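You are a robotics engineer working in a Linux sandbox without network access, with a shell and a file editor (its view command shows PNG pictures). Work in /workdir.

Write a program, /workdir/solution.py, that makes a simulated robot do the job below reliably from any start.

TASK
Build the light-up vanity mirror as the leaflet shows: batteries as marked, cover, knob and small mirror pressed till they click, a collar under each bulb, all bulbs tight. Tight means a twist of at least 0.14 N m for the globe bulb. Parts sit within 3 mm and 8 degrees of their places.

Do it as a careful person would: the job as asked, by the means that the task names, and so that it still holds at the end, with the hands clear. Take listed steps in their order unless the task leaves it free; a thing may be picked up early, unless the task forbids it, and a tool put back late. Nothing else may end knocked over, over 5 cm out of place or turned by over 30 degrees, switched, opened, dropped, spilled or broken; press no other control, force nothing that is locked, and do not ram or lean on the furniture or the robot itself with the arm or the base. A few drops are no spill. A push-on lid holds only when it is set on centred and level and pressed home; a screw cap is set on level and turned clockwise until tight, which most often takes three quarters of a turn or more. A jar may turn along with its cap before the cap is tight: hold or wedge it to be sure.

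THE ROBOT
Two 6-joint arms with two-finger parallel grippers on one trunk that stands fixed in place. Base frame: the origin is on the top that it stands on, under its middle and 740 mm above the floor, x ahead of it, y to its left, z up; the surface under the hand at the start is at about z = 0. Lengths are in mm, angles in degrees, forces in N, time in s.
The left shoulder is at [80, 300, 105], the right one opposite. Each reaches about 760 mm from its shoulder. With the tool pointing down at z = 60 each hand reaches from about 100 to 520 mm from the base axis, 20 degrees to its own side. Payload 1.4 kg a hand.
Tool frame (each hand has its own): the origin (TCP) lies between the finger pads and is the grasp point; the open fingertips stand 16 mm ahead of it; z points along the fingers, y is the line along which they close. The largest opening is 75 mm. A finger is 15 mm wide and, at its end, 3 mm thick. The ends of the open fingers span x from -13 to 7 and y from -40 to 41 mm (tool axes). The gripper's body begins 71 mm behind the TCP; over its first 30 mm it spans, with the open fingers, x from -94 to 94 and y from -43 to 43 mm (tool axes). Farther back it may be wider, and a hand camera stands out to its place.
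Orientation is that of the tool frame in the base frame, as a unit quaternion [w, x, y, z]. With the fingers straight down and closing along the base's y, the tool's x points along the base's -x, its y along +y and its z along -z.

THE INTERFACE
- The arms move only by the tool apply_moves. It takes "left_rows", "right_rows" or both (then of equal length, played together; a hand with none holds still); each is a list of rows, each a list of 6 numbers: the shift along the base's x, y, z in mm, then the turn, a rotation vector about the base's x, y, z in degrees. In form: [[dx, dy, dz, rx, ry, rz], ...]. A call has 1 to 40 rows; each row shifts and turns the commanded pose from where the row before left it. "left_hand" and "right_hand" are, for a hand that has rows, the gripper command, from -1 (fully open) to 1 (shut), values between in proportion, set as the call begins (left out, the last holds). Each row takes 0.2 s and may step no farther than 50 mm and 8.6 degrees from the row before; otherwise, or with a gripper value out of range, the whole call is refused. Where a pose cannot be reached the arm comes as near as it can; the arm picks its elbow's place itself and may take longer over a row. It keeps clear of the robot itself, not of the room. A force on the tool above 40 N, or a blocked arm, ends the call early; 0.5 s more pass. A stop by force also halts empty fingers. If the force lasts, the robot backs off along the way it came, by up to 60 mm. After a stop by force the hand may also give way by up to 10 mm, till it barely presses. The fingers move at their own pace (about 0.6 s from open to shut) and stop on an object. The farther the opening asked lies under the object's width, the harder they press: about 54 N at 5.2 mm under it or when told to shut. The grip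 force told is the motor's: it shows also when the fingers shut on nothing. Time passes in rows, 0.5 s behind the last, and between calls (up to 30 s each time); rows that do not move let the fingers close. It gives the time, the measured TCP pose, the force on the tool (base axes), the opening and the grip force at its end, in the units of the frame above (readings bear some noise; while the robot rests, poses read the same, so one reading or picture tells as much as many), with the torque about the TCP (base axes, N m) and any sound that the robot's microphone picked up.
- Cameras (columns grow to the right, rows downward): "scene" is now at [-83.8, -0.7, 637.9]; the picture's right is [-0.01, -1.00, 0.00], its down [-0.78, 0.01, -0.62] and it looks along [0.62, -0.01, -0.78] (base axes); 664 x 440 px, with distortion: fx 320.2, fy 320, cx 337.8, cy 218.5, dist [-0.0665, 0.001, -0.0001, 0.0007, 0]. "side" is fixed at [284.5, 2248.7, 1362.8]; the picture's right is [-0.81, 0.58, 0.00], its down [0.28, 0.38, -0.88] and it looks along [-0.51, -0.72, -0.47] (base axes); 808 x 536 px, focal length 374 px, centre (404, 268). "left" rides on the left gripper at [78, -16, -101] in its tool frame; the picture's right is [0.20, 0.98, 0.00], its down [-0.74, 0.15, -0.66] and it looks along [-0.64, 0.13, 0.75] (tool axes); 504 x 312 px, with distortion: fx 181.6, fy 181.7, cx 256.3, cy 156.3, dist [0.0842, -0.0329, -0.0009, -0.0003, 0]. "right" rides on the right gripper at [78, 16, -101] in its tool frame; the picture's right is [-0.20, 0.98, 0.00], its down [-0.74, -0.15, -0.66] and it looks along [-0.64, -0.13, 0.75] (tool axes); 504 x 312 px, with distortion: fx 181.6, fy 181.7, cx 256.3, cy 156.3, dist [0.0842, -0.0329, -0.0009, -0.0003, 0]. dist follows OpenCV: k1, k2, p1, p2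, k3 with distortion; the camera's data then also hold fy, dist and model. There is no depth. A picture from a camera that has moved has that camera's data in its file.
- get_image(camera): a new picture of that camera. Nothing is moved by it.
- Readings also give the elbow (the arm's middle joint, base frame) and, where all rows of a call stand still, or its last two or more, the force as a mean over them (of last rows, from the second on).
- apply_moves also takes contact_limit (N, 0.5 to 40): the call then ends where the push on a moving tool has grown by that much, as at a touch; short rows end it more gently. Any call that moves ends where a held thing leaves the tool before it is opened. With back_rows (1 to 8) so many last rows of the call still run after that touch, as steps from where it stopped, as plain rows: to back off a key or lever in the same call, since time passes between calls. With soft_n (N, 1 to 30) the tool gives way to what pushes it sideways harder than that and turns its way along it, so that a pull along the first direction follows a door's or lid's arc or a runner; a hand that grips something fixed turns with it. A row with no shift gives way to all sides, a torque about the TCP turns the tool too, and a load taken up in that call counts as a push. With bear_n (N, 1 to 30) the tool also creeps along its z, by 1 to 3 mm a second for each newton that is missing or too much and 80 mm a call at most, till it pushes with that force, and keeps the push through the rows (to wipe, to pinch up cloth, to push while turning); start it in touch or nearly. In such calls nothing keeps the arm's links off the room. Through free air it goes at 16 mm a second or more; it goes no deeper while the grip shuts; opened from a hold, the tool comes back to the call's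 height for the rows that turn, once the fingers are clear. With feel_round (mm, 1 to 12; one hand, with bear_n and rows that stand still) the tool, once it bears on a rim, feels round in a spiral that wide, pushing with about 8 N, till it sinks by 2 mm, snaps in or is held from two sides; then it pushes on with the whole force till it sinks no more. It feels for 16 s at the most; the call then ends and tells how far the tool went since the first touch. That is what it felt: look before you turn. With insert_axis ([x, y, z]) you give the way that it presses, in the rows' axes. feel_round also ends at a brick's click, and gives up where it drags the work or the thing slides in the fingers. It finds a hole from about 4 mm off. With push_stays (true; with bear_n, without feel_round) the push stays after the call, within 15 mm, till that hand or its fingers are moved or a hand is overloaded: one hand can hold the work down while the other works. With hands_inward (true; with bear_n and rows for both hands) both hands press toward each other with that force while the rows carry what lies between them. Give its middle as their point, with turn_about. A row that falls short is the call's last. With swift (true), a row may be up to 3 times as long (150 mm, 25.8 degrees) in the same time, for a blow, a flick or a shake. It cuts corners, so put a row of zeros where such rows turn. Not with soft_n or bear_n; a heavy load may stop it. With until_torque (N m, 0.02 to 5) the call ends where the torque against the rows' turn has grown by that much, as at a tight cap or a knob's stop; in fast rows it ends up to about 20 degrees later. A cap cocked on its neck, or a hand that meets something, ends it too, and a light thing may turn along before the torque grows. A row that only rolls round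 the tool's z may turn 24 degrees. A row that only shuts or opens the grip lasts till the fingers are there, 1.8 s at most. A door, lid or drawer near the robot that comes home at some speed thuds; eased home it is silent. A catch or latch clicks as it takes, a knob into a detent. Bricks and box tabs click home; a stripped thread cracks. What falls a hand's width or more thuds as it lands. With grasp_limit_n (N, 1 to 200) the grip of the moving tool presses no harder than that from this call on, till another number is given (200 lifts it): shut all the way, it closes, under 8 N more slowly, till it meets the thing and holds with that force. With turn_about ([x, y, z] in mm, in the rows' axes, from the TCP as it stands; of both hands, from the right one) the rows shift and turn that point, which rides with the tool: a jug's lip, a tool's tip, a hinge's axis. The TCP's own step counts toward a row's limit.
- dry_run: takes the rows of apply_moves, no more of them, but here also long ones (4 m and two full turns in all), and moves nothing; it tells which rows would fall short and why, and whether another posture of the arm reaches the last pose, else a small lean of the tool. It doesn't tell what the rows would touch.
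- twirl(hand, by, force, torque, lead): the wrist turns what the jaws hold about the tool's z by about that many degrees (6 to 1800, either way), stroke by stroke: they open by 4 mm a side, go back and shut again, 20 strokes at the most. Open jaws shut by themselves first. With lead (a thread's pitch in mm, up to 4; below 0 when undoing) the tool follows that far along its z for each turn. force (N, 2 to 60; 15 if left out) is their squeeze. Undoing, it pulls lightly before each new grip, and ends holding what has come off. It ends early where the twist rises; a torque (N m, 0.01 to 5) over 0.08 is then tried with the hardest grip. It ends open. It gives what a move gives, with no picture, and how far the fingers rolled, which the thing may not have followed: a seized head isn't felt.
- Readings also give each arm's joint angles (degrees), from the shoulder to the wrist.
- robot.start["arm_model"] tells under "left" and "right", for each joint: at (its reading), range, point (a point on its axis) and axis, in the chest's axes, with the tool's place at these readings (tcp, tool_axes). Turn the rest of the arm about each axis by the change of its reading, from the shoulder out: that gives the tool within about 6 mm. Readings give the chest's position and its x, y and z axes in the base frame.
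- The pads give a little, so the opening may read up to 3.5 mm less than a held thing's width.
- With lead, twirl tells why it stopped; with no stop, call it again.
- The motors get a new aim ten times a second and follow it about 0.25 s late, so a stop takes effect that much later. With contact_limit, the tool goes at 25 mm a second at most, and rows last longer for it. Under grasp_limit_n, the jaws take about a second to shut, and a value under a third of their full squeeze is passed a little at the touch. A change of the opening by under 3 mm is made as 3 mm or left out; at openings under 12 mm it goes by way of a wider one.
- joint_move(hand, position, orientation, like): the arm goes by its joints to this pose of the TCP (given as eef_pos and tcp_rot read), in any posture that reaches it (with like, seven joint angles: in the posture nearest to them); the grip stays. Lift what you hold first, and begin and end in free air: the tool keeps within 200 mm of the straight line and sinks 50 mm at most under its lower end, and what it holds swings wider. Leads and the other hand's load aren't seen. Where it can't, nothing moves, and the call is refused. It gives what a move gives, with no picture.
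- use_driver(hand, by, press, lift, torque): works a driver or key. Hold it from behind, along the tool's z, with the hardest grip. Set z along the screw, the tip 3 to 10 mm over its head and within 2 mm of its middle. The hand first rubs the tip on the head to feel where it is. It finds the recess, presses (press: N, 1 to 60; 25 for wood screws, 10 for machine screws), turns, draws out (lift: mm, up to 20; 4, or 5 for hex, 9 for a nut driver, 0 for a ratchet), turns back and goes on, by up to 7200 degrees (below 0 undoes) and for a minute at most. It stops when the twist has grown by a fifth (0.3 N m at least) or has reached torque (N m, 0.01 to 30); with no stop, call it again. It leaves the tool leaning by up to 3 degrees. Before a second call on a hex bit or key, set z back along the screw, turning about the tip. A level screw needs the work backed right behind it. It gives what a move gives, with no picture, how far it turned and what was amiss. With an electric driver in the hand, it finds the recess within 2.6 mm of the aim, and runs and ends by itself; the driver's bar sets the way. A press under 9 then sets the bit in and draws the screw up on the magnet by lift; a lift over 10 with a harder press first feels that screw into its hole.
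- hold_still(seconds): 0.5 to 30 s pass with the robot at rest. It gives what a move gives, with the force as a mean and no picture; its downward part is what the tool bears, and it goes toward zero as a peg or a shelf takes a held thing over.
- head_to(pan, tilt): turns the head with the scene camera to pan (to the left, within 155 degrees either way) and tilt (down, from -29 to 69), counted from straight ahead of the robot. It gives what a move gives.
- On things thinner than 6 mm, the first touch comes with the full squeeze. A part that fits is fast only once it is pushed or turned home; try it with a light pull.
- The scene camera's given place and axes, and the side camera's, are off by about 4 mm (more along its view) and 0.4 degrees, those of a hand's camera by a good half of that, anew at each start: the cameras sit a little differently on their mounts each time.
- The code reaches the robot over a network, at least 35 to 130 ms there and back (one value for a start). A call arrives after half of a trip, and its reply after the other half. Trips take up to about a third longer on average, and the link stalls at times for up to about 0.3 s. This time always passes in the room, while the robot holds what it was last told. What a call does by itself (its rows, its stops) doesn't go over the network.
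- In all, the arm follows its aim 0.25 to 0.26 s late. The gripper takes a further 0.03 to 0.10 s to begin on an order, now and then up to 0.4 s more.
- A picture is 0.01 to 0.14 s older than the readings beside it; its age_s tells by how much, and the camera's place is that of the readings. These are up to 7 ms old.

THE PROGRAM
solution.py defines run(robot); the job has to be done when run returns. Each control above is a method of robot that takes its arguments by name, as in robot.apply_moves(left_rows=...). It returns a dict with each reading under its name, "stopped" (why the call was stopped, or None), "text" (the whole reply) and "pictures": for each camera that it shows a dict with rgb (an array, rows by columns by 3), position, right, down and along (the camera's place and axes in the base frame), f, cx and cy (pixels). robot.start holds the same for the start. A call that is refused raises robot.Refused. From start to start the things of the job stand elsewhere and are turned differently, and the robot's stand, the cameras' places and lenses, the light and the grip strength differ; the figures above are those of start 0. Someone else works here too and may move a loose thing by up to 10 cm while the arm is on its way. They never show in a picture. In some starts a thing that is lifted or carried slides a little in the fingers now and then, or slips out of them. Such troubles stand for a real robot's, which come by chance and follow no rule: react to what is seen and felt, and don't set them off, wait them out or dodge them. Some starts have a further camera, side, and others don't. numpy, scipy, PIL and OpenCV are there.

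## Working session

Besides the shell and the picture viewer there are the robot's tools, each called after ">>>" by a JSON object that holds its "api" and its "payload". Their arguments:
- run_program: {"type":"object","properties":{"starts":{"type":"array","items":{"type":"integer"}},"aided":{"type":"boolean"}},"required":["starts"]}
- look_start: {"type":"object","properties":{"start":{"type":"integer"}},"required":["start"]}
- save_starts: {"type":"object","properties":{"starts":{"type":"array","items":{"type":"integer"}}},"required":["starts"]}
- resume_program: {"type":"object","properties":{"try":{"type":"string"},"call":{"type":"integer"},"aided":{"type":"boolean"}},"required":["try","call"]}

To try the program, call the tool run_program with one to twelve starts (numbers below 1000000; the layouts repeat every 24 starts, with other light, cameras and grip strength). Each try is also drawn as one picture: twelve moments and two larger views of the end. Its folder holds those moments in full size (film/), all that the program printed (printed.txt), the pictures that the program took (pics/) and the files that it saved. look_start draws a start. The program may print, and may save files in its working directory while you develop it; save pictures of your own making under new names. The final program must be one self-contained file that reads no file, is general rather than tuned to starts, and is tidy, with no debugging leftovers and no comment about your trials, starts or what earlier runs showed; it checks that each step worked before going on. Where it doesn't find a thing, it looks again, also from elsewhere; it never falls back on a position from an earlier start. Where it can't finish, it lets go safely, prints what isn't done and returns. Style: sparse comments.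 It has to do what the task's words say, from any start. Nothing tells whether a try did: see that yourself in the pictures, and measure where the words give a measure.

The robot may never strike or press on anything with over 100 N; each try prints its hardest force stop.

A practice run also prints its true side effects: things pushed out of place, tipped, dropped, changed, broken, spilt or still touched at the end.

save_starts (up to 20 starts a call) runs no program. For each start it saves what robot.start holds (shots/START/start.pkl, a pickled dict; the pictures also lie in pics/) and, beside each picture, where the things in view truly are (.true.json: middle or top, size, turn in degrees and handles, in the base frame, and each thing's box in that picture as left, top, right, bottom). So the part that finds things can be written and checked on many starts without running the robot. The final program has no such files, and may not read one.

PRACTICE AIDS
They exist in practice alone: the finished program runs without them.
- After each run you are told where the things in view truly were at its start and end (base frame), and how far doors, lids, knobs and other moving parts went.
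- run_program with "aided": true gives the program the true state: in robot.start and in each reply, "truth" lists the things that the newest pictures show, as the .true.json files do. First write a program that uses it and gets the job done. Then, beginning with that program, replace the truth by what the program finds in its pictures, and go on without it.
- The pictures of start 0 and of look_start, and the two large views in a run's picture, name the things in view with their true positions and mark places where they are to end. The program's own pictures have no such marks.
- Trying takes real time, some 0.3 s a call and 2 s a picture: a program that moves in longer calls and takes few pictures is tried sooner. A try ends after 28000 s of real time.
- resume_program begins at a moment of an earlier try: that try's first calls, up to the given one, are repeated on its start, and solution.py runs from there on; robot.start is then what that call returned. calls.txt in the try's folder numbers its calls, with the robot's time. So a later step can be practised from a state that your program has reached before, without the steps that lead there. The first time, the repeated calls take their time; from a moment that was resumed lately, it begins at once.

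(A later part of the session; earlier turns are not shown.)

View /workdir/v/a.png

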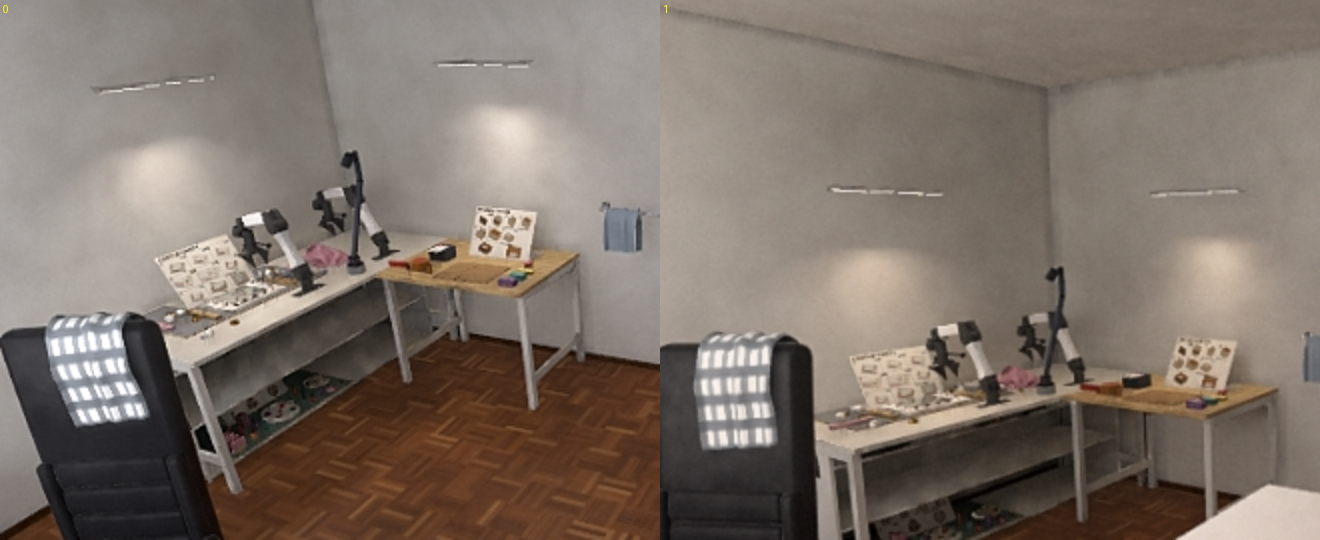

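```bash
cd /workdir && wc -l src/*.py && cat dev/mk.sh && cat dev/harness.py && free -m
```

```text
  140 src/a_geom.py
  150 src/b_arm.py
  145 src/c_room.py
  200 src/d_sight.py
  160 src/e_parts.py
  126 src/e_pfind.py
  295 src/f_bench.py
   94 src/f_find.py
  129 src/g_plan.py
  290 src/h_hands.py
  174 src/i_job.py
 1903 total
#!/bin/bash
# mk.sh [extra python line]
cd /workdir; cat src/[a-z]_*.py dev/harness.py > solution.py; [ -n "$1" ] && echo "$1" >> solution.py; python -c "import ast;ast.parse(open('solution.py').read())"


# ======== development harness
import pickle, traceback, time, os
LOG=open('log.txt','w')
def log(*a):
    with np.printoptions(precision=1,suppress=True,linewidth=200): print(*a,file=LOG,flush=True)
TN={'globe bulb':'Bulb','dimmer knob':'Knob','battery':'Battery','magnifying mirror':'Mirror','battery cover':'Cover','bulb collar':'Collar'}
FRT=np.array([(345,70),(295,220),(345,-230),(295,120),(345,20),(345,170),(345,120),(295,320),(295,520)])
def six(T): return np.r_[T[:3,3],heading(T[:3,0]),angle(T[:3,2],Z)]
def centre(p,T): return apply(T,[(0,0,-13 if isinstance(p,Bulb) else 0)])[0]
class Spy:
    def __init__(s,robot): s.r=robot; s.n=0; s.last=None; s.start=robot.start; s.Refused=robot.Refused; s.clock=0; s.truth=None
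    def __getattr__(s,k):
        f=getattr(s.r,k)
        def g(*a,**kw):
            t0=time.time()
            try: r=s.last=f(*a,**kw)
            except s.Refused as e: log('   REFUSED',k,str(e)[:200]); raise
            SPENT[k]=SPENT.get(k,0)+np.array([1,time.time()-t0]); s.n+=1; s.clock=r.get('clock',s.clock)
            if k=='get_image': s.truth=r.get('truth')
            odd={x:r[x] for x in r if x not in s.start and x not in ('truth','taken') and 'joints allow' not in x and 'mean force' not in x}
            if k!='dry_run' and (r.get('stopped') or odd): log('   call',s.n,k,odd or r.get('stopped'))
            return r
        return g
def pack(v): return dict(n=v.n,h=v.arm.name,state=v.state,opening=v.opening,T=v.T,local=v.local,quality=v.quality,depth=cv2.imencode('.png',v.depth.astype(np.uint16))[1],truth=v.truth,held=v.held,mount=v.mount,frame=v.frame,fits=v.fits)
HOVER=[]; _glide=Arm.glide
def glide(s,route,step=32,*a,**k):
    b=(s.name,JOB.robot.n,step,s.command.copy(),s.read.copy(),s.angles(),np.array(route[-1]),s.drag.copy()); r=_glide(s,route,step,*a,**k)
    if step<=3: HOVER.append(b+(s.command.copy(),s.read.copy(),s.angles()))
    return r
Arm.glide=glide
import resource
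OUT=[]; SPENT={}; VIEWS=[]; _fit=fit_part; _print=print
def fit_part(part,T,views,*a):
    r=_fit(part,T,views,*a)
    if views and hasattr(views[-1],'fits') and True: views[-1].fits[1:]=[]; views[-1].fits.append((type(part).__name__,inv(views[-1].T)@r[0],r[1]))
    return r
def print(*a,**k):
    if 'file' not in k: log('PRINT',*a)
    _print(*a,**k)
_Assembly=Assembly
class Assembly(_Assembly):
    def origin(s): return np.r_[FRT[norm(FRT-s.board[:2,3],axis=1).argmin()],0]
    def true(s,part,local):
        c=[(np.array(t['centre'])-s.origin(),t) for t in s.robot.truth or [] if TN.get(t['name'])==type(part).__name__]
        if not c: return ''
        c,t=min(c,key=lambda c:norm(c[0]-centre(part,local))); return 'true %s y%.0f t%.0f'%(c.astype(int).tolist(),t['yaw'],t['tilt'])
    def snap(s,arm):
        v=super().snap(arm); v.n=s.robot.n; v.truth=s.robot.truth; v.held=arm.held and arm.held.name; v.mount=arm.mount(); v.frame=s.frame(); v.fits=[]
        VIEWS.append(v)
        while len(VIEWS)>2+len(OUT): OUT.append(pack(VIEWS[len(OUT)])); VIEWS[len(OUT)-1]=None
        return v
    def scan(s,cells,views=()):
        old=s.loose(); super().scan(cells,views); F=inv(s.frame())
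        log('SCAN',len(cells),'call',s.robot.n,' '.join('%s%.0f(%d,%d,%d)'%(p.name[:3],100*p.score,*(F@p.T)[:3,3].round()) for p in s.loose() if p not in old))
    def choose(s,seat):
        s.plans=getattr(s,'plans',0)+1
        t=time.process_time(); plan,final=super().choose(seat); p=plan.part
        log('PLAN' if final else 'RELAY',p.name,plan.arm.name,'cost %.0f spread %.0f tilts %.0f %.0f'%(plan.cost,plan.grasp.spread,angle((p.T@plan.grasp.T)[:3,2],-Z),angle((plan.goal@plan.grasp.T)[:3,2],-Z)),six(inv(s.frame())@p.T),'->',(inv(s.frame())@plan.goal)[:3,3],'%.0fs'%(time.process_time()-t),'call',s.robot.n)
        return plan,final
    def spot(s,part,view):
        try: super().spot(part,view)
        finally: view.fits.insert(0,(type(part).__name__,inv(view.T)@part.T,part.score)); L=inv(s.frame())@part.T; log('  spot',view.n,'%.2f'%part.score,centre(part,L),'t%.0f'%angle(L[:3,2],Z),s.true(part,L))
    def grip(s,arm,opening,force=200):
        super().grip(arm,opening,force)
        if force==8: log('  shut',arm.opening,'z %.1f'%arm.tool()[2,3],s.miss)
    def weigh(s,arm,view,*a):
        super().weigh(arm,view,*a); p=arm.held; view.fits.insert(0,(type(p).__name__,inv(arm.mount())@p.T,p.share))
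        if view.n!=getattr(s,'sighting',None): log('  weigh',view.n,gap(p.T,inv(p.grasp.T)),'%.2f'%view.fits[0][2],arm.opening)
    def sight(s,arm,*a):
        s.sighting=s.robot.n+1; v=super().sight(arm,*a); p=arm.held
        if p: L=s.seen(arm); log('  sight',v.n,centre(p,L),'lean %.1f'%s.lean(p,L),s.true(p,L),'| %d/%d %.2f'%(*v.quality[:2],v.fits[0][2]))
        return v
    def go(s,arm,T,step=14,**k):
        r=super().go(arm,T,step,**k)
        if arm.held and step<4: log('    go',six(s.seen(arm)),arm.reply[arm.name+'_ft_force'])
        if step==7: s.miss=gap(arm.tool(),T)[:3]
        return r
    def peck(s,arm,aim):
        n=s.robot.n; super().peck(arm,aim); log('    peck',s.robot.n-n,aim[:3,3],'->',six(s.seen(arm)),arm.reply[arm.name+'_ft_force'])
    def press(s,arm):
        n=s.robot.n; super().press(arm); log('  press','clicked' if arm.clicked else 'NO CLICK',s.robot.n-n-1,six(s.seen(arm)) if arm.held else 'tips')
    def stroke(s,arm,T):
        t=super().stroke(arm,T); s.tw=getattr(s,'tw',[])+[t]; return t
    def screw(s,part):
        s.tw=[]; r=super().screw(part); log('  screw',r,part.turned,'idle %.2f'%s.tw[0],' '.join('%.0f'%(100*t) for t in s.tw[2::2]),s.true(part,part.place)); return r
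    def confirm(s,arm,part):
        r=super().confirm(arm,part); v=VIEWS[-1]; L=inv(s.frame())@v.T@v.fits[-1][1]; log('  confirm',v.n,r,'%.2f'%v.fits[-1][2],gap(L,part.sitting())[:3],'%.1f'%s.lean(part,L),s.true(part,part.place)); return r
    def recover(s):
        global TROUBLES; TROUBLES+=1
        if TROUBLES>MAXT: raise RuntimeError('too many troubles')
        super().recover()
    def prepare(s):
        if not RESUME: return super().prepare()
        st=pickle.load(open(RESUME,'rb')); now=s.robot.r.start; s.__dict__.update(st)
        for a in s.arms: a.robot=s.robot; a.errors=s.x[s.slots[a.name][0]:s.slots[a.name][-1]+1]
        s.snags=getattr(s,'snags',[])
        for p in s.parts:
            if not hasattr(p,'fast'): p.fast=p.place is not None; p.turned=0
        s.robot.n=int(RESUME.split('/')[-1].split('.')[0])
    def fill(s,seat):
        if seat.done() or (ONLY and not ONLY(s.seats.index(seat))): return
        for a in s.arms: a.robot=None; a.reply={k:v for k,v in a.reply.items() if k!='pictures'}
        pickle.dump({k:v for k,v in s.__dict__.items() if k!='robot'},open('%d.state'%s.robot.n,'wb'))
        for a in s.arms: a.robot=s.robot
        log('== seat',s.seats.index(seat),seat.kind.name,'call',s.robot.n,'clock',s.robot.clock,'frame',s.x[-3:],*[(a.drag*100).T.astype(int).tolist() for a in s.arms if s.seats.index(seat)%6==0])
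        super().fill(seat)
        if s.seats.index(seat)%6==0: log('MB',resource.getrusage(0).ru_maxrss//1024)
    def __init__(s,robot):
        global JOB; JOB=s
        global RESUME
        if robot.start['clock']>5:
            import glob
            def dist(f):
                r=max((a.reply for a in pickle.load(open(f,'rb'))['arms']),key=lambda r:r['clock'])
                return abs(r['clock']-robot.start['clock'])+sum(norm(np.subtract(r[k],robot.start[k])) for k in ('left_eef_pos','right_eef_pos'))
            RESUME=min(glob.glob('/workdir/runs/*/*.state'),key=dist)
            log('RESUME',RESUME)
        if RESUME: robot.start=pickle.load(open(os.path.dirname(RESUME)+'/start.pkl','rb'))
        pickle.dump(robot.start,open('start.pkl','wb')); super().__init__(robot)
for _c in (Battery,Cover,Knob,Mirror,Collar,Bulb,Arm,Seat,Grasp): _c.__module__='kit'
import types, sys
sys.modules['kit']=_m=types.ModuleType('kit'); _m.__dict__.update({c.__name__:c for c in (Battery,Cover,Knob,Mirror,Collar,Bulb,Arm,Seat,Grasp)})
TROUBLES=0; MAXT=5; RESUME=None; ONLY=None; _run=run
def run(robot):
    t=time.time()
    try: _run(Spy(robot))
    except Exception: log(traceback.format_exc()); _print(traceback.format_exc()[-400:])
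    B=JOB; log('END call',B.robot.n,'clock',B.robot.clock,'real %.0f'%(time.time()-t),'cpu %.0f'%time.process_time(),'MB',resource.getrusage(0).ru_maxrss//1024)
    out=OUT+[pack(v) for v in VIEWS[len(OUT):]]; pickle.dump(HOVER,open('hover.pkl','wb'))
    pickle.dump(dict(views=out,x=B.x,P=B.P,board=B.board,white=[a.white for a in B.arms],lens=[a.lens for a in B.arms],mount=[a.given_mount for a in B.arms]),open('log.pkl','wb'))
               total        used        free      shared  buff/cache   available
Mem:            3984         340        3483          13         383        3644
Swap:              0           0           0
```

```bash
cd /workdir && cat src/i_job.py
```

```text
# ----------------------------------------------------------------- the job

class Seat:
    def __init__(self, kind, xy, yaw=0):
        self.kind, self.T = kind, pose((*xy, kind.seat)) @ turn(Z, yaw)
        self.part = self.arm = None

    def done(self):
        return self.part is not None and self.part.fast


class Assembly(Handler):
    def prepare(self):
        views = self.calibrate()
        self.scan(self.cells(), views)
        plus = [('red', sign, spots((-1.5, 0, 1.5), sign * np.array([17, 18.5, 20]), 31)) for sign in (1, -1)]
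        ends = colour_scores(plus, self.frame() @ pose([(*xy, 0) for xy in BAYS]), views)
        self.seats = ([Seat(Battery, xy, 90 if end > 0 else -90) for xy, end in zip(BAYS, ends)]
                      + [Seat(Cover, HOLDER, 90), Seat(Knob, SHAFT), Seat(Mirror, PEG)]
                      + [Seat(kind, xy) for kind in (Collar, Bulb) for xy in SOCKETS])

    def choose(self, seat):
        """The next carry for this seat, and whether it ends there."""
        parts, goal = [p for p in self.loose() if isinstance(p, seat.kind)], self.frame() @ seat.T
        if not parts:
            self.scan(self.cells(True))
            raise Trouble(f'no {seat.kind.name} was in sight')
        for part in parts:
            part.T = self.grounded(part)
        price = lambda plan: plan.cost + 12 * plan.part.failures + 150 * max(0, .4 - plan.part.score)
        direct = min((self.direct_plan(p, p.T, goal) for p in parts), key=price)
        if direct.cost > 36 or direct.part.failures > 1:
            parts.sort(key=lambda p: norm((p.T - goal)[:3, 3]) + 200 * p.failures - 500 * p.score)
            for part in parts:
                relay = self.relay_plan(part, goal)
                if price(relay) + 4 < price(direct):
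                    return relay, False
        if direct.grasp is None:
            for part in parts:
                part.failures += 1
            raise Trouble(f'no {seat.kind.name} can be taken')
        return direct, True

    def confirm(self, arm, part):
        """Look whether the part is in its seat, from other sides too before denying it."""
        for attempt in range(3):
            if not attempt or self.face(arm, part.T[:3, 3] + self.random.normal(0, 10, 3), (150, 260), 45):
                view = self.sight(arm, False)
                T, share = fit_part(type(part)(part.T), part.T, [view], part.T, (2, 2, 1.5, 4, 4, 4), (4, 2, 2))
                miss, ray = gap(T, part.T)[:3], unit(T[:3, 3] - view.T[:3, 3])
                if share > .33 and norm(miss - .6 * ray * (ray @ miss)) < 3 and self.lean(part, T) < 8:
                    return True
        return False

    def fit(self, plan, seat):
        arm, part = plan.arm, plan.part
        before = self.frame()
        self.pick(arm, part, plan.grasp)
        goal, arm.clicked = inv(before) @ self.adapted(plan, before @ seat.T @ part.alike()), False
        for _ in range(3):
            self.insert(arm, goal)
            if part.clicks and norm(part.T[:3, 3]) < 30:
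                self.press(arm)
            if arm.clicked or not part.clicks or self.lodged(arm, 1):
                break
            self.rise(arm, 25, raised)
        else:
            raise Trouble(f'the {part.name} does not stay in')
        self.let_go(arm)
        seat.part, seat.arm, part.place, part.fast, part.turned = part, arm, goal, arm.clicked, 0
        part.T = self.frame() @ part.sitting()
        self.doubt(.4, .15)
        self.rise(arm, 45, step=8)

    def secure(self, seat):
        """Press or turn the part home, unless it has clicked; what stays loose is taken up anew."""
        arm, part = seat.arm, seat.part
        there = part.fast or self.confirm(arm, part)
        if there and not part.fast:
            if isinstance(part, Bulb):
                part.fast = self.screw(part)
            else:
                part.fast = not part.clicks or self.tap(arm, part) or self.tap(arm, part)
        if part.fast:
            return
        if part.turned > THREAD and there:
            part.turned = THREAD
        else:
            seat.part, part.place = None, None
            part.failures += 1
            self.suspects += [] if there else [part.T[:3, 3]]
        raise Trouble(f'the {part.name} is not home')

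    def free_hands(self):
        """Lift the hands, and put back what they hold."""
        for arm in self.arms:
            part = arm.held
            if part and not self.holds(arm):
                arm.held = None
                self.mislay(part, arm.tool())
            elif not part and arm.tool()[2, 3] < 140:
                self.grip(arm, arm.opening + 12)
            if arm.tool()[2, 3] < 140:
                with contextlib.suppress(Trouble):
                    self.rise(arm, 45, raised)
            if arm.adrift:
                self.resync(arm)
            if arm.held:
                self.put_back(arm)

    def reframe(self):
        middle = self.frame()[:3, 3] + 30 * Z
        for arm in sorted(self.arms, key=lambda arm: norm(middle - arm.foot[:3, 3])) * 2:
            if self.face(arm, middle + self.random.normal(0, 20, 3), (300, 420), 50):
                view = self.snap(arm)
                if self.register(view) or self.find_frame(view):
                    return
        raise Trouble('the mirror frame is not to be seen')

    def recover(self):
        self.free_hands()
        self.reframe()
        if self.suspects:
            cells = self.cells(True)
            near = norm(cells[:, None, :2] - np.array(self.suspects)[:, :2], axis=2).min(1) < 150
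            if near.any():
                self.scan(cells[near])
            self.suspects = []

    def fill(self, seat):
        shaken = False
        for _ in range(20):
            plan = None
            try:
                if shaken:
                    self.recover()
                shaken = False
                if seat.part:
                    return self.secure(seat)
                plan, final = self.choose(seat)
                if final:
                    self.fit(plan, seat)
                else:
                    self.pick(plan.arm, plan.part, plan.grasp)
                    self.lay(plan.arm, self.adapted(plan, plan.goal @ plan.part.twins[::3]))
            except (Trouble, self.robot.Refused) as trouble:
                print(f'trying again: {trouble}')
                shaken = True
                if plan:
                    plan.part.failures += 1
        raise Trouble(f'the {seat.kind.name} could not be fitted')

    def finish(self):
        for _ in range(3):
            with contextlib.suppress(Trouble, self.robot.Refused):
                self.free_hands()
                for arm in self.arms:
                    self.park(arm)
                return


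def run(robot):
    job = Assembly(robot)
    try:
        job.prepare()
        for seat in job.seats:
            job.fill(seat)
        print('the mirror is built')
    except (Trouble, robot.Refused) as trouble:
        missing = ', '.join(seat.kind.name for seat in job.seats if not seat.done())
        print(f'{trouble}; not fitted: {missing or "any part"}')
    job.finish()
```

```bash
cd /workdir && cat src/h_hands.py && dev/mk.sh "MAXT=10"
```

```text
# ------------------------------------------------------- taking and setting down

class Handler(Planner):
    def grip(self, arm, opening, force=200):
        arm.send([arm.command], grasp_limit_n=force, **{f'{arm.name}_hand': 1 - min(75, opening) / 37.5})

    def resync(self, arm):
        """After a stop the commanded pose is unknown; a joint move sets it anew."""
        command = arm.read.copy()
        T = arm.foot @ forward(command)
        quaternion = np.roll(Rotation.from_matrix(T[:3, :3]).as_quat(), 1)
        arm.take(self.robot.joint_move(hand=arm.name, position=T[:3, 3].tolist(), orientation=quaternion.tolist()))
        arm.command, arm.adrift = command, False

    def go(self, arm, T, step=14, **options):
        path = arm.straight(T)
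        if arm.margin(path).min() < -3:
            raise Trouble('out of reach')
        return arm.glide(path, step, rest=1, **options)

    def above(self, arm, T, height, lift=away, ease=0):
        """Joint angles as near to this height over T as the arm reaches; ease trades height for margin."""
        heights = np.linspace(height, 10, 16)
        a = arm.solve(np.array([lift(T, h) for h in heights]))
        margin = arm.margin(a)
        if margin.max() < 1:
            raise Trouble('out of reach')
        return a[np.where(margin > 1, heights + ease * np.minimum(margin, 9), 0).argmax()]

    def rise(self, arm, height, lift=away, step=10):
        arm.learn(self.go(arm, arm.tool(self.above(arm, arm.tool(), height, lift)), step))

    def holds(self, arm):
        return abs(arm.opening - arm.held.grasp.width) < 2.5 + .05 * arm.held.grasp.width

    def weigh(self, arm, view, clear=True):
        """Fit where the held part sits in the hand; it may have slid down or turned between the pads."""
        part, near = arm.held, copy.copy(view)
        if not self.holds(arm):
            raise Trouble(f'the {part.name} slipped out')
        near.T, down = arm.mount(), -arm.tool()[2, :3] * [1, 0, 1]
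        ray = unit(part.guess[:3, 3] - near.T[:3, 3])
        spread = np.diag([1, 1.3, 1, 2, part.wobble, 2]) ** 2
        spread[:3, :3] += 1.5 ** 2 * np.outer(ray, ray) + 3 ** 2 * np.outer(down, down)
        fits = [fit_part(part, part.T, [near], part.guess, spread, (4, 3, 2, 2))]
        if clear:
            shifts = np.array([k * down + x * X for k in range(-3, 13) for x in (-2, 0, 2)])
            spins = np.outer([0, 3, -3, 6, -6, 10, -10, 15, -15, 21, -21, 28, -28, 36, -36], Y)
            fits += [fit_part(part, T, [near], pose(part.guess[:3, 3], T[:3, :3]), spread, (3, 2, 2))
                     for T in promising(part, part.guess, near, shifts, spins)]

        def merit(fit):
            step = gap(fit[0], part.guess)
            return (fit[1] + .3 * colour_scores(part.marks, fit[0][None], [near])[0]
                    - .02 * np.sqrt(step @ np.linalg.solve(spread, step)))
        part.T, part.share = max(fits, key=merit)
        if clear:
            part.guess = part.T

    def spot(self, part, view):
        """Make sure that the part lies about where it was thought to, and follow it."""
        before = part.T
        self.examine(part, [view], (5, 3, 2))
        others = [p for p in self.loose() if p is not part]
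        for rival in self.detect(before[:3, 3] + spots((-25, 0, 25), (-25, 0, 25), 0), [view], [type(part)]):
            if rival.score > part.score + .06 and not any(map(rival.overlaps, others)):
                part.T, part.score = rival.T, rival.score
        if part.score < .17:
            self.mislay(part, before)
            raise Trouble(f'the {part.name} is gone')
        twins = part.T @ part.twins
        part.T = twins[np.einsum('kij,ij->k', twins[:, :3, :3], before[:3, :3]).argmax()]
        change = gap(part.T, before)
        if norm(change[:3]) > 16 or norm(change[3:]) > 18:
            raise Trouble(f'the {part.name} lies otherwise')

    def mislay(self, part, T):
        self.parts.remove(part)
        self.suspects.append(T[:3, 3])

    def pinch(self, arm, part, grasp):
        """Shut on the part, and not on the rails that it may lie between."""
        T = part.T @ grasp.T
        for attempt in range(7):
            self.go(arm, T, 7)
            short = gap(arm.tool(), T)[2]
            if short > 4:
                self.snags.append(T)
                self.go(arm, away(T, short + 5), 6)
                if attempt > 2:
                    break
                T = raised(part.T @ grasp.T, 1.5) @ pose(self.random.uniform(-2.5, 2.5) * Y)
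                continue
            self.grip(arm, 0, 8)
            extra = arm.opening - grasp.width
            if -.06 * grasp.width < extra < 2.5:
                return self.grip(arm, 0, part.grip)
            self.grip(arm, grasp.spread)
            if not isinstance(part, Battery):
                break
            T = raised(T, 2 if extra > 0 else -2.5)
            self.go(arm, away(T, 8), 6)
        self.suspects.append(part.T[:3, 3])
        raise Trouble(f'no hold on the {part.name}')

    def pick(self, arm, part, grasp):
        self.park(self.other(arm))
        self.travel(arm, self.above(arm, part.T @ grasp.T, 85, ease=3))
        self.grip(arm, grasp.spread)
        self.spot(part, self.look(arm))
        arm.learn(self.go(arm, arm.tool(self.above(arm, part.T @ grasp.T, 28))))
        self.spot(part, self.look(arm))
        self.pinch(arm, part, grasp)
        part.grasp = grasp
        part.origin, part.T = (part.T, arm.tool()), inv(arm.tool()) @ part.T
        part.T[1, 3] = 0
        part.guess, part.holder, arm.held = part.T, arm, part
        self.rise(arm, 35, raised)
        self.weigh(arm, self.look(arm))

    def let_go(self, arm):
        part = arm.held
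        self.grip(arm, arm.opening + 9)
        part.T, part.holder, arm.held = arm.tool() @ part.T, None, None

    def lay(self, arm, goal):
        part = arm.held
        self.travel(arm, self.above(arm, goal @ inv(part.T), 25, raised))
        self.weigh(arm, self.look(arm))
        self.go(arm, raised(goal, -.5) @ inv(part.T), 5)
        self.let_go(arm)
        part.T = goal
        self.rise(arm, 45, step=8)

    def put_back(self, arm):
        part, (place, tool) = arm.held, arm.held.origin
        lowest = lambda T: (carried(T, part.balls) @ [0, 0, 1, -1]).min()
        self.travel(arm, self.above(arm, tool, 35, raised))
        self.go(arm, raised(tool, lowest(place) - lowest(tool @ part.T) + .5), 5)
        self.let_go(arm)
        self.suspects.append(place[:3, 3])
        self.rise(arm, 45, step=8)

    def sight(self, arm, clear=True):
        """Look at the frame and the held part, and note how far off the arm's own idea is."""
        view = self.look(arm)
        if view.local is None and clear and view.quality[1] > 40:
            self.doubt(5, 2)
            if not self.register(view):
                raise Trouble('the frame is not where it was')
        if view.local is not None or clear:
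            arm.fix = view.T @ inv(arm.tool() @ arm.mount())
        if arm.held:
            self.weigh(arm, view, clear)
        return view

    def seen(self, arm):
        """The held part's pose in the frame's axes."""
        return inv(self.frame()) @ arm.fix @ arm.tool() @ arm.held.T

    def tool_for(self, arm, wanted):
        return inv(arm.fix) @ self.frame() @ wanted @ inv(arm.held.T)

    def peck(self, arm, aim):
        """Hover over the aim, then come down by the shoulder alone so that no other joint slips."""
        a = arm.solve(self.tool_for(arm, aim))
        if arm.margin(a) < -1:
            raise Trouble('out of reach')
        way = self.frame()[:3, :3].T @ jacobian(a)[:3, 1]
        swing = np.eye(6)[1] / -way[2]
        for _ in range(6):
            arm.glide([a - 4.5 * swing], 3, rest=1)
            miss = gap(self.seen(arm), aim)[:3]
            miss, height = miss - way * miss[2] / way[2], miss[2]
            if norm(miss) < .9:
                break
            a = arm.solve(self.tool_for(arm, pose(-.4 * miss) @ aim))
        arm.glide([arm.angles() + (height + 7.5) * swing], 2.5, rest=1)

    def lodged(self, arm, bias=0):
        """Look whether both ends of the held part are past the rim."""
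        self.sight(arm, False)
        part, T = arm.held, self.seen(arm)
        return T[2, 3] + part.span * abs(T[2, 0]) < (part.lodge + part.rim) / 2 + max(0, bias)

    def insert(self, arm, goal):
        """Lower the held part into its seat, trying wherever it most likely is until it passes the rim."""
        part = arm.held
        top = raised(goal, part.rim - part.seat)
        self.travel(arm, self.above(arm, self.frame() @ top @ inv(part.T), 22, raised))
        self.sight(arm)
        arm.learn(self.go(arm, self.tool_for(arm, raised(top, 9)), 6))
        eye = inv(self.frame()) @ self.sight(arm, False).T
        ray, ahead = unit((self.seen(arm) - eye)[:3, 3]), np.cross((self.seen(arm) @ inv(part.T))[:3, 1], Z)
        doubt = 1.7 ** 2 * np.outer(ray, ray) + (part.stem / 22) ** 2 * np.outer(ahead, ahead) + .7 ** 2 * np.eye(3)
        mean, grid = np.zeros(3), spots(*[np.arange(-7, 7.1, .5)] * 2, 0)
        fits = lambda offsets: np.exp(-norm((offsets @ goal[:3, :3])[..., :2] / part.slack, axis=-1) ** 4)
        near, untried, levels = fits(grid[:, None] - grid), np.ones(len(grid)), []
        for attempt in range(20):
            d = (grid - mean)[:, :2]
            belief = untried * (1 + (d @ np.linalg.inv(doubt[:2, :2]) * d).sum(1) / 4) ** -3
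            self.peck(arm, pose(grid[(near @ belief).argmax()] + mean[2] * Z) @ top)
            landed = gap(self.seen(arm), top)[:3]
            if landed[2] < np.percentile(levels or [-.5], 70) - 1.5:
                self.go(arm, self.tool_for(arm, pose(landed * [1, 1, 0] + (part.lodge - part.seat - 2) * Z) @ goal),
                        3, push=-2 * Z)
                if self.lodged(arm, mean[2]):
                    break
                self.go(arm, self.tool_for(arm, pose(landed * [1, 1, 0] + 5 * Z) @ top), 4)
            else:
                if not levels:
                    gain = doubt[2] / (doubt[2, 2] + .6 ** 2)
                    mean, doubt = gain * np.clip(landed[2], -1.5, 4), doubt - np.outer(gain, doubt[2])
                levels.append(landed[2])
            untried *= 1 - .75 * fits(grid - landed)
            if attempt % 5 == 4:
                self.go(arm, self.tool_for(arm, raised(top, 12)), 6)
                self.sight(arm)
        else:
            raise Trouble(f'the {part.name} does not go in')
        if self.lean(part, self.seen(arm)) > 9 + part.stem / 8:
            raise Trouble(f'the {part.name} has turned in the fingers')

    def lean(self, part, T):
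        return abs(90 - angle(T[:3, 0], Z)) if isinstance(part, Battery) else angle(T[:3, 2], Z)

    def press(self, arm):
        """Push down harder and harder until it clicks."""
        force = 6
        while force < 32 and not arm.clicked:
            force += 4.5
            arm.send([arm.aim(arm.angles(), 0, -f * Z) for f in (force - 2, force, force)])
        arm.send([arm.aim(arm.angles(), 0, -f * Z) for f in (force / 2, 0)])

    def tap(self, arm, part):
        """Press a part with the shut fingertips; tells whether it clicked."""
        spin, tilt = combinations(range(0, 360, 15), (0, 12, -12, 24, -24))
        T = (self.frame() @ pose((*part.place[:2, 3], part.lodge + part.half))
             @ turn(Z, spin) @ turn(Y, tilt) @ DOWN @ pose((-2, 0, -16)))
        cost = self.rate(arm, part, T, 0, 20) + .05 * norm(np.nan_to_num(arm.solve(T)) - arm.angles(), axis=1)
        arm.clicked = False
        if np.isfinite(cost.min()):
            T = T[cost.argmin()]
            self.grip(arm, 0, 20)
            self.travel(arm, self.above(arm, T, 14, raised))
            self.go(arm, raised(T, -2), 4)
            self.press(arm)
            self.rise(arm, 45, raised)
            self.grip(arm, 60)
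        return arm.clicked

    def stroke(self, arm, T):
        """Sweep through the poses; gives the twist that the wrist holds at the end."""
        a = arm.solve(inv(arm.fix) @ T)
        if arm.margin(a).min() < -3:
            raise Trouble('out of reach')
        arm.glide(a, rest=1)
        return arm.reply[f'{arm.name}_wrist_torque'][2]

    def screw(self, part):
        """Turn the bulb in until the pinching pads slip at a twist well over the one asked."""
        (merit, G), arm = max(((self.sweep_plan(arm, part), arm) for arm in self.arms), key=lambda o: o[0][0])
        if G is None:
            raise Trouble('no room to turn the bulb')
        poses = lambda count=len(G): self.frame() @ part.sitting() @ G[(len(G) - count) // 2:][:count]
        self.park(self.other(arm))
        self.travel(arm, self.above(arm, poses()[0], 50))
        self.grip(arm, 54)
        self.sight(arm)
        self.go(arm, inv(arm.fix) @ poses()[0], 8)
        idle, force, firm = np.clip(self.stroke(arm, poses()), 0, .08), 19, 0
        while firm < 2 and part.turned < 1.6 * THREAD:
            count = min(len(G), max(8, (THREAD - part.turned) // 5 + 1))
            if count > 8:
                self.sight(arm, False)
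            back = norm((inv(arm.fix) @ poses() - arm.tool())[:, :3, :3], axis=(1, 2)).argmin()
            self.stroke(arm, poses()[(len(G) - count) // 2:back + 1][::-1])
            self.grip(arm, 0, force)
            if abs(arm.opening - part.width) > 4:
                raise Trouble('no hold on the bulb')
            part.turned += 5 * (count - 1)
            twist = self.stroke(arm, poses(count)) - idle
            firm = firm + 1 if twist > 1.3 * TIGHT and part.turned > THREAD else 0
            if not firm and part.turned > 1.15 * THREAD:
                force = min(30, 1.1 * force)
            self.grip(arm, 52)
        self.rise(arm, 50, step=8)
        return firm == 2
```

```bash
cd /workdir && cat src/g_plan.py src/e_parts.py
```

```text
# ---------------------------------------------------------- choosing a grasp

Plan = collections.namedtuple('Plan', 'cost arm part grasp goal')


def away(T, height):
    """Tool poses raised within the plane between the fingers."""
    y = T[..., :3, 1]
    return pose(height * unit(Z - y[..., 2:] * y)) @ T


class Planner(Bench):
    def rate(self, arm, part, T, opening, rise):
        """The cost of putting the tool at each pose from above; infinite where it can't."""
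        cost = np.full(len(T), np.inf)
        a, above = arm.solve(T), arm.solve(away(T, rise))
        margin = np.minimum(arm.margin(a), arm.margin(above))
        ok = (margin > 2.5) & (T[:, 2, 2] < -.45)
        if not ok.any():
            return cost
        other = self.other(arm)
        solids = self.solids(None, [part]) + self.arm_solids(other, other.home)
        near = [s for s in solids if s.distance(T[ok][:, :3, 3]).min() < 330]
        floors, things = [s for s in near if s.floor], [s for s in near if not s.floor]
        hand = hand_balls(arm, opening)
        low, high = body_balls(arm, a[ok], hand), body_balls(arm, above[ok], hand)
        fingers = np.arange(2 * len(FINGER)) + low.shape[1] - len(hand)
        room = np.minimum(clearance(low, things, table=False), clearance(high, things, table=False))
        body = np.minimum(clearance(np.delete(low, fingers, 1), floors + things), inner_room(a[ok], hand))
        tips = clearance(low[:, fingers], floors)
        penalty = (40 * np.exp(-room / 2.5) + 40 * np.exp(-body / 5) + 30 * np.exp(-margin[ok] / 5)
                   + .008 * angle(T[ok][:, :3, 2], -Z) ** 2 + .02 * abs(a[ok][:, 5]))
        for snag in self.snags:
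            skew = 90 - abs(90 - angle(T[ok][:, :3, 1], snag[:3, 1]))
            penalty += 45 * np.exp(-(norm((T[ok] - snag)[:, :3, 3], axis=1) / 18) ** 2 - (skew / 20) ** 2)
        cost[ok] = np.where((room > 1 - 2.5 * min(2, part.failures)) & (body > 3) & (tips > .5), penalty, np.inf)
        return cost

    def outlook(self, arm, T):
        """A cost for seeing little of the frame from these tool poses."""
        p = apply(inv(T @ arm.mount()) @ self.frame(), PROBES[::3])
        x, y = p[..., 0] / p[..., 2], p[..., 1] / p[..., 2]
        seen = (p[..., 2] > 30) & (abs(x) < 1.25) & (abs(y) < .8) & ((y < -.2) | (abs(x) > .55))
        return 25 * np.exp(-seen.sum(-1) / 12)

    def carry_plan(self, arm, part, start, goals, later=None):
        """The cheapest grasp to take the part at start and set it at one of the goals.

        later is what each goal will cost afterwards; without it the goals are on the frame.
        """
        options = []
        for family in part.grasps(later is None):
            cost = family.cost + self.rate(arm, part, start @ family.T, family.spread, 30)
            cost += self.random.uniform(0, 8 * part.failures, len(cost))
            options += [family._replace(T=G, cost=c) for G, c in zip(family.T, cost) if c < np.inf]
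        best, known = Plan(np.inf, arm, part, None, None), {}
        for grasp in sorted(options, key=lambda grasp: grasp.cost):
            if grasp.cost + (0 if later is None else later.min()) >= best.cost:
                break
            T = goals @ grasp.T
            keys = [t.tobytes() for t in (T + 1e-7).round(2) + 0]
            if any(key not in known for key in keys):
                cost = self.rate(arm, part, T, grasp.width + 8, 22)
                known.update(zip(keys, cost + (self.outlook(arm, T) if later is None else later)))
            cost = grasp.cost + np.array([known[key] for key in keys])
            if cost.min() < best.cost:
                best = Plan(cost.min(), arm, part, grasp, goals[cost.argmin()])
        return best

    def adapted(self, plan, goals):
        """The goal to head for, now that it is known how the part sits in the hand."""
        arm, part = plan.arm, plan.part
        goals = np.concatenate([plan.goal[None], goals])
        T = goals @ inv(part.T)
        cost = self.rate(arm, part, raised(T, 3), arm.opening + 8, 20) + self.outlook(arm, T)
        if arm.margin(arm.solve(raised(T[0], np.array([0, 22])))).min() > 1:
            cost[0] = min(cost[0] - 10, 99 if norm(gap(part.T, inv(plan.grasp.T))[3:]) < 9 else np.inf)
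        if np.isinf(cost.min()):
            raise Trouble(f'the {part.name} sits badly in the fingers')
        return goals[cost.argmin()]

    def direct_plan(self, part, start, goal):
        arms = [arm for arm in self.arms if max(norm((T - arm.foot)[:2, 3]) for T in (start, goal)) < 720]
        plans = [self.carry_plan(arm, part, start, goal @ part.alike()) for arm in arms]
        return min(plans + [Plan(np.inf, None, part, None, None)], key=lambda plan: plan.cost)

    def free_spots(self, part, arms):
        """Poses in which the part can lie for a while, handy for these arms."""
        points = apply(self.board, spots(range(-280, 181, 20), range(-420, 421, 20), 0))
        points[:, 2] = self.floor(points)
        things = [s for s in self.solids(None, [part]) if not s.floor] + frame_solids(self.frame())[:1]
        room = clearance(np.c_[points + 25 * Z, 0 * points[:, 0] + 35][:, None], things, False)
        merit = 2 * room - sum(abs(norm(points - arm.foot[:3, 3], axis=1) - 290) for arm in arms)
        poses = []
        for i in peaks(np.where((room > 8) & (points[:, 0] > 90), merit + 1e3, 0), points, 45, 30, 0):
            T = pose(points[i]) @ part.rests()
            balls = carried(T, part.balls)
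            level = (self.floor(balls[:, None, :, :3] + 22 * circle(4)[:, None]) == points[i, 2]).all((1, 2))
            poses.append(T[level & (clearance(balls, things, False) > 16)])
        return np.concatenate([T for T in poses if len(T)][:5] + [np.zeros((0, 4, 4))])

    def relay_plan(self, part, goal):
        """The cheapest way to lay the part down where it is easier to take to the goal."""
        nearest = lambda T: min(self.arms, key=lambda arm: norm((T - arm.foot)[:2, 3]))
        arm, alike = nearest(part.T), part.alike()
        rests = self.free_spots(part, (arm, nearest(goal)))
        later = np.array([self.direct_plan(part, T, goal).cost for T in rests])
        keep = np.argsort(later)[:14]
        if not np.isfinite(later).any():
            return Plan(np.inf, arm, part, None, None)
        return self.carry_plan(arm, part, part.T, (rests[keep, None] @ alike).reshape(-1, 4, 4),
                               np.repeat(later[keep], len(alike)))

    def sweep_plan(self, arm, part):
        """The best clockwise sweep of the tool round a standing bulb, in the bulb's axes."""
        best = (-np.inf, None)
        for tilt in (0, 9, -9, 17, -17, 25, -25, 33, -33):
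            G = turn(Z, np.arange(360, -180, -5)) @ turn(Y, tilt) @ DOWN @ pose((0, 0, -4))
            T = self.frame() @ part.place @ G
            cost = np.maximum(*(self.rate(arm, part, raised(T, h), 54, 20) for h in (0, part.lodge - part.seat)))
            good = (cost - .008 * tilt ** 2 < 15)[1:] & (abs(np.diff(arm.solve(T), axis=0)).max(1) < 11)
            for start in np.flatnonzero(good[:72]):
                count = np.r_[good[start:start + 32], False].argmin()
                merit = count - cost[start + 1:start + count + 1].mean()
                if count > 5 and merit > best[0]:
                    best = (merit, G[start + 1:start + count + 1])
        return best


# ------------------------------------------------------------------- parts

DOWN = pose(R=np.diag([-1, 1, -1]))


Grasp = collections.namedtuple('Grasp', 'T cost width spread')


def combinations(*ranges):
    return np.array(list(itertools.product(*ranges)), float).T


def ring_of(radius, ball, count):
    return np.c_[radius * circle(count), np.full(count, ball)]


def spots(xs, ys, z):
    return combinations(xs, ys, [z]).T


class Part:
    """T is the pose in the room, or in the tool while held; place is the pose on the frame once fitted.

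    seat, lodge and rim are the heights of its middle when home, set in loosely, and first touching.
    """
    turns = np.arange(0, 360, 15)
    tilts = np.array([0, 10, -10, 20, -20, 30, -30, 38, -38, 45, -45])
    grip, count, rings, yaws, wobble, stem, span = 45, 1, (), (0,), 5, 0, 0
    clicks, slack, tips, twins = True, (1, 1), 2.8, turn(Z, range(0, 360, 2))

    def __init__(self, T):
        self.T, self.holder, self.place, self.score, self.failures = T, None, None, 1, 0
        self.turned, self.fast = 0, False

    def sitting(self):
        """The pose on the frame as far as it has been pressed or turned home."""
        return raised(self.place, (self.lodge - self.seat) * max(0, 1 - self.turned / THREAD - self.fast))

    def solids(self, T=None):
        T = self.T if T is None else T
        return [Solid(T @ s.T, s.half, s.pad, profile=s.profile) for s in self.shape]

    def outline(self, T, eye):
        solids, rows = self.solids(T), []
        for solid in solids:
            p, tangents, outward = solid.outline(eye)
            ray = p + unit(eye - p) * np.arange(-12, 46, 4)[:, None, None]
            clear = np.all([(s.distance(ray) > -.5).all(0) for s in solids if s is not solid] + [p[:, 0] < np.inf], 0)
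            rows.append((p[clear], tangents[clear], outward[clear]))
        out, axis = circle(24) @ solids[0].T[:3, :3].T, solids[0].T[:3, 2]
        for radius, height in self.rings:
            p = T[:3, 3] + radius * out + height * axis
            ray = p + unit(eye - p) * np.arange(3, 40, 4)[:, None, None]
            clear = np.all([(s.distance(ray) > .6).all(0) for s in solids], 0)
            rows.append((p[clear], np.cross(out, axis)[clear], unit(out + axis * np.sign(height))[clear]))
        return tuple(map(np.vstack, zip(*rows)))

    def spheres(self, tool):
        return carried(tool @ self.T if self.holder else self.T, self.balls)

    def overlaps(self, other):
        return clearance(self.spheres(None), other.solids(), False) < -5

    def alike(self):
        """The turns that leave the part looking the same."""
        return turn(Z, self.turns)

    def rests(self):
        """The ways to lie on a level spot."""
        return pose(self.half * Z) @ turn(Z, [yaw for yaw in self.yaws if yaw % 30 == 0])

    def pinches(self, width, spins, places=(0,), leans=(0,), extra=0):
        spin, tilt, place, lean = combinations(spins, self.tilts, places, leans)
        height = self.tips - self.half + 6 * np.cos(np.radians(tilt)) + 5 * abs(np.sin(np.radians(tilt)))
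        G = (pose(np.outer(place, X)) @ turn(X, lean) @ turn(Z, spin) @ pose(np.outer(height, Z))
             @ turn(Y, tilt) @ DOWN @ pose((-2, 0, -10)))
        cost = extra + .012 * tilt ** 2 + .03 * lean ** 2 + .4 * abs(place)
        return [Grasp(G, cost, width, min(75, width + 20)), Grasp(G, cost + 7, width, width + 11)]

    def grasps(self, final):
        """Families of tool poses in the part's axes; some do only for moving it elsewhere."""
        return self.pinches(self.width, self.turns)


class Battery(Part):
    """Lies along x, with the plus end ahead."""
    name, width, half, seat, lodge, rim = 'battery', 14, 7, 37, 41, 49
    count, yaws, span, slack, tips, twins = 3, range(0, 360, 15), 24, (.8, 2), 5, turn(X, range(-40, 41, 2))
    shape, rings = [lathed((7, -24.6), (7, 23.8), T=turn(Y, 90))], [(7, -24.6), (7, 11), (7, 23.8)]
    balls = beads((-19, 0, 0), (19, 0, 0), 7, 6)
    marks = [('blue', .7, spots((-21, -13, -3, 7.5), (-1, 1), 6)), ('gold', .3, spots((14.5, 21), (-1, 1), 6)),
             ('blue', -.5, spots((-18, -6, 6, 20), (-13, 13), 0)), ('blue', -.3, spots((-29, 14.5), (0,), 6))]

    def alike(self):
        return turn(X, [0, 10, -10, 20, -20, 30, -30])

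    def grasps(self, final):
        across = self.pinches(self.width, (0, 180), leans=(0, 10, -10, 20, -20))
        return across if final else across + self.pinches(49.5, (90, 270), extra=10)


class Cover(Part):
    name, width, half, seat, lodge, rim = 'cover', 30, 10, 40, 43, 53
    turns, slack, tips, twins = np.array([0, 180]), (.8, 1.4), 6, turn(Z, [0, 180])
    yaws, span, shape = range(0, 180, 5), 97, [Solid(pose(), (97.3, 13.8, 9), 1)]
    balls = np.vstack([beads((-89, y, 0), (89, y, 0), 10, 14) for y in (5, -5)])
    marks = [('pink', 1, spots(np.linspace(-92, 92, 9), (-8, 8), 8)),
             ('pink', -.8, spots(np.linspace(-80, 80, 5), (-29, 29), 2)), ('pink', -.2, spots((-110, 110), (0,), 2))]

    def grasps(self, final):
        return self.pinches(self.width, self.turns, (0, 15, -15, 35, -35, 60, -60, 85, -85))


class Knob(Part):
    name, width, half, seat, lodge, rim = 'knob', 26, 8, 39, 41, 48
    shape, balls = [lathed((12.4, -8), (12.4, 8))], ring_of(5, 8, 6)
    marks = [('gold', 1, np.vstack([8 * circle(8), 3 * circle(3)]) + 4 * Z), ('gold', -.9, 22 * circle(12))]


class Mirror(Part):
    name, width, half, seat, lodge, rim = 'small mirror', 56, 7, 40, 42, 49
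    shape, balls, rings = [lathed((28, -7), (28, 5.8), (24.5, 7))], ring_of(21, 7, 14), [(24.5, 7)]
    marks = [('pink', 1.3, 26.8 * circle(20) + 5 * Z), ('pink', -1, 15 * circle(8) + 7 * Z),
             ('pink', -.7, 38 * circle(12))]


class Collar(Part):
    name, width, half, seat, lodge, rim = 'collar', 44, 9, 39, 39, 59
    count, clicks, balls = 6, False, ring_of(13, 9, 10)
    shape, rings = [lathed((20.8, -9), (21.8, -4), (21.8, 2), (18.7, 9))], [(11.4, 9), (18.7, 9)]
    marks = [('gold', 1, 17.5 * circle(14) + 7 * Z), ('gold', -.6, 32 * circle(12))]


class Bulb(Part):
    """The origin is the globe's middle, and the thread points down its z."""
    name, width, half, seat, lodge, rim = 'bulb', 40, 20, 78, 86, 93.5
    count, clicks, wobble, stem = 6, False, 2.5, 43
    shape = [Solid(pose(), (0, 0, 0), 20), lathed((12.2, -28), (13.2, -27), (13.2, -14)),
             lathed((2.5, -45.5), (6.5, -41.5), (6.5, -28))]
    balls = np.array([[0, 0, 0, 20], [0, 0, -20, 12], [0, 0, -33, 7], [0, 0, -39, 7.]])
    marks = [('white', 1, np.vstack([9 * circle(6), [(0, 0, 9), (0, 0, -9), (0, 0, -22)]]))]

    def grasps(self, final):
        def family(tilts, skews, station, depth, cost, width, spread):
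            spin, tilt, skew = combinations(self.turns, tilts, skews)
            G = (pose(-station * Z) @ turn(Z, spin) @ turn(Y, tilt) @ DOWN @ turn(Z, skew)
                 @ pose((depth / 6 - 2.5, 0, depth - 16)))
            return Grasp(G, cost + .1 * abs(skew) + final * np.clip(.7 * (tilt + 25), 0, 30), width, spread)

        if final:
            tilts = range(-60, 61, 5)
            return [family(tilts, [0], 0, 12, 0, 40, 60), family(tilts, [0], 0, 7, 7, 40, 50)]
        tilts = [sign * t for t in (0, 30, 47, 60, 74, 88, 102, 116, 130) for sign in (1, -1)]
        return [family(tilts, [0], 0, 12, 0, 40, 60), family(tilts[4:12], (0, 25, -25), 0, 5.5, 7, 40, 49),
                family(tilts[4:12], [0], 36, 4, 12, 13.8, 24)]

    def rests(self):
        return pose(self.half * Z) @ turn(Z, np.arange(0, 360, 30)) @ turn(Y, 73.5)
```

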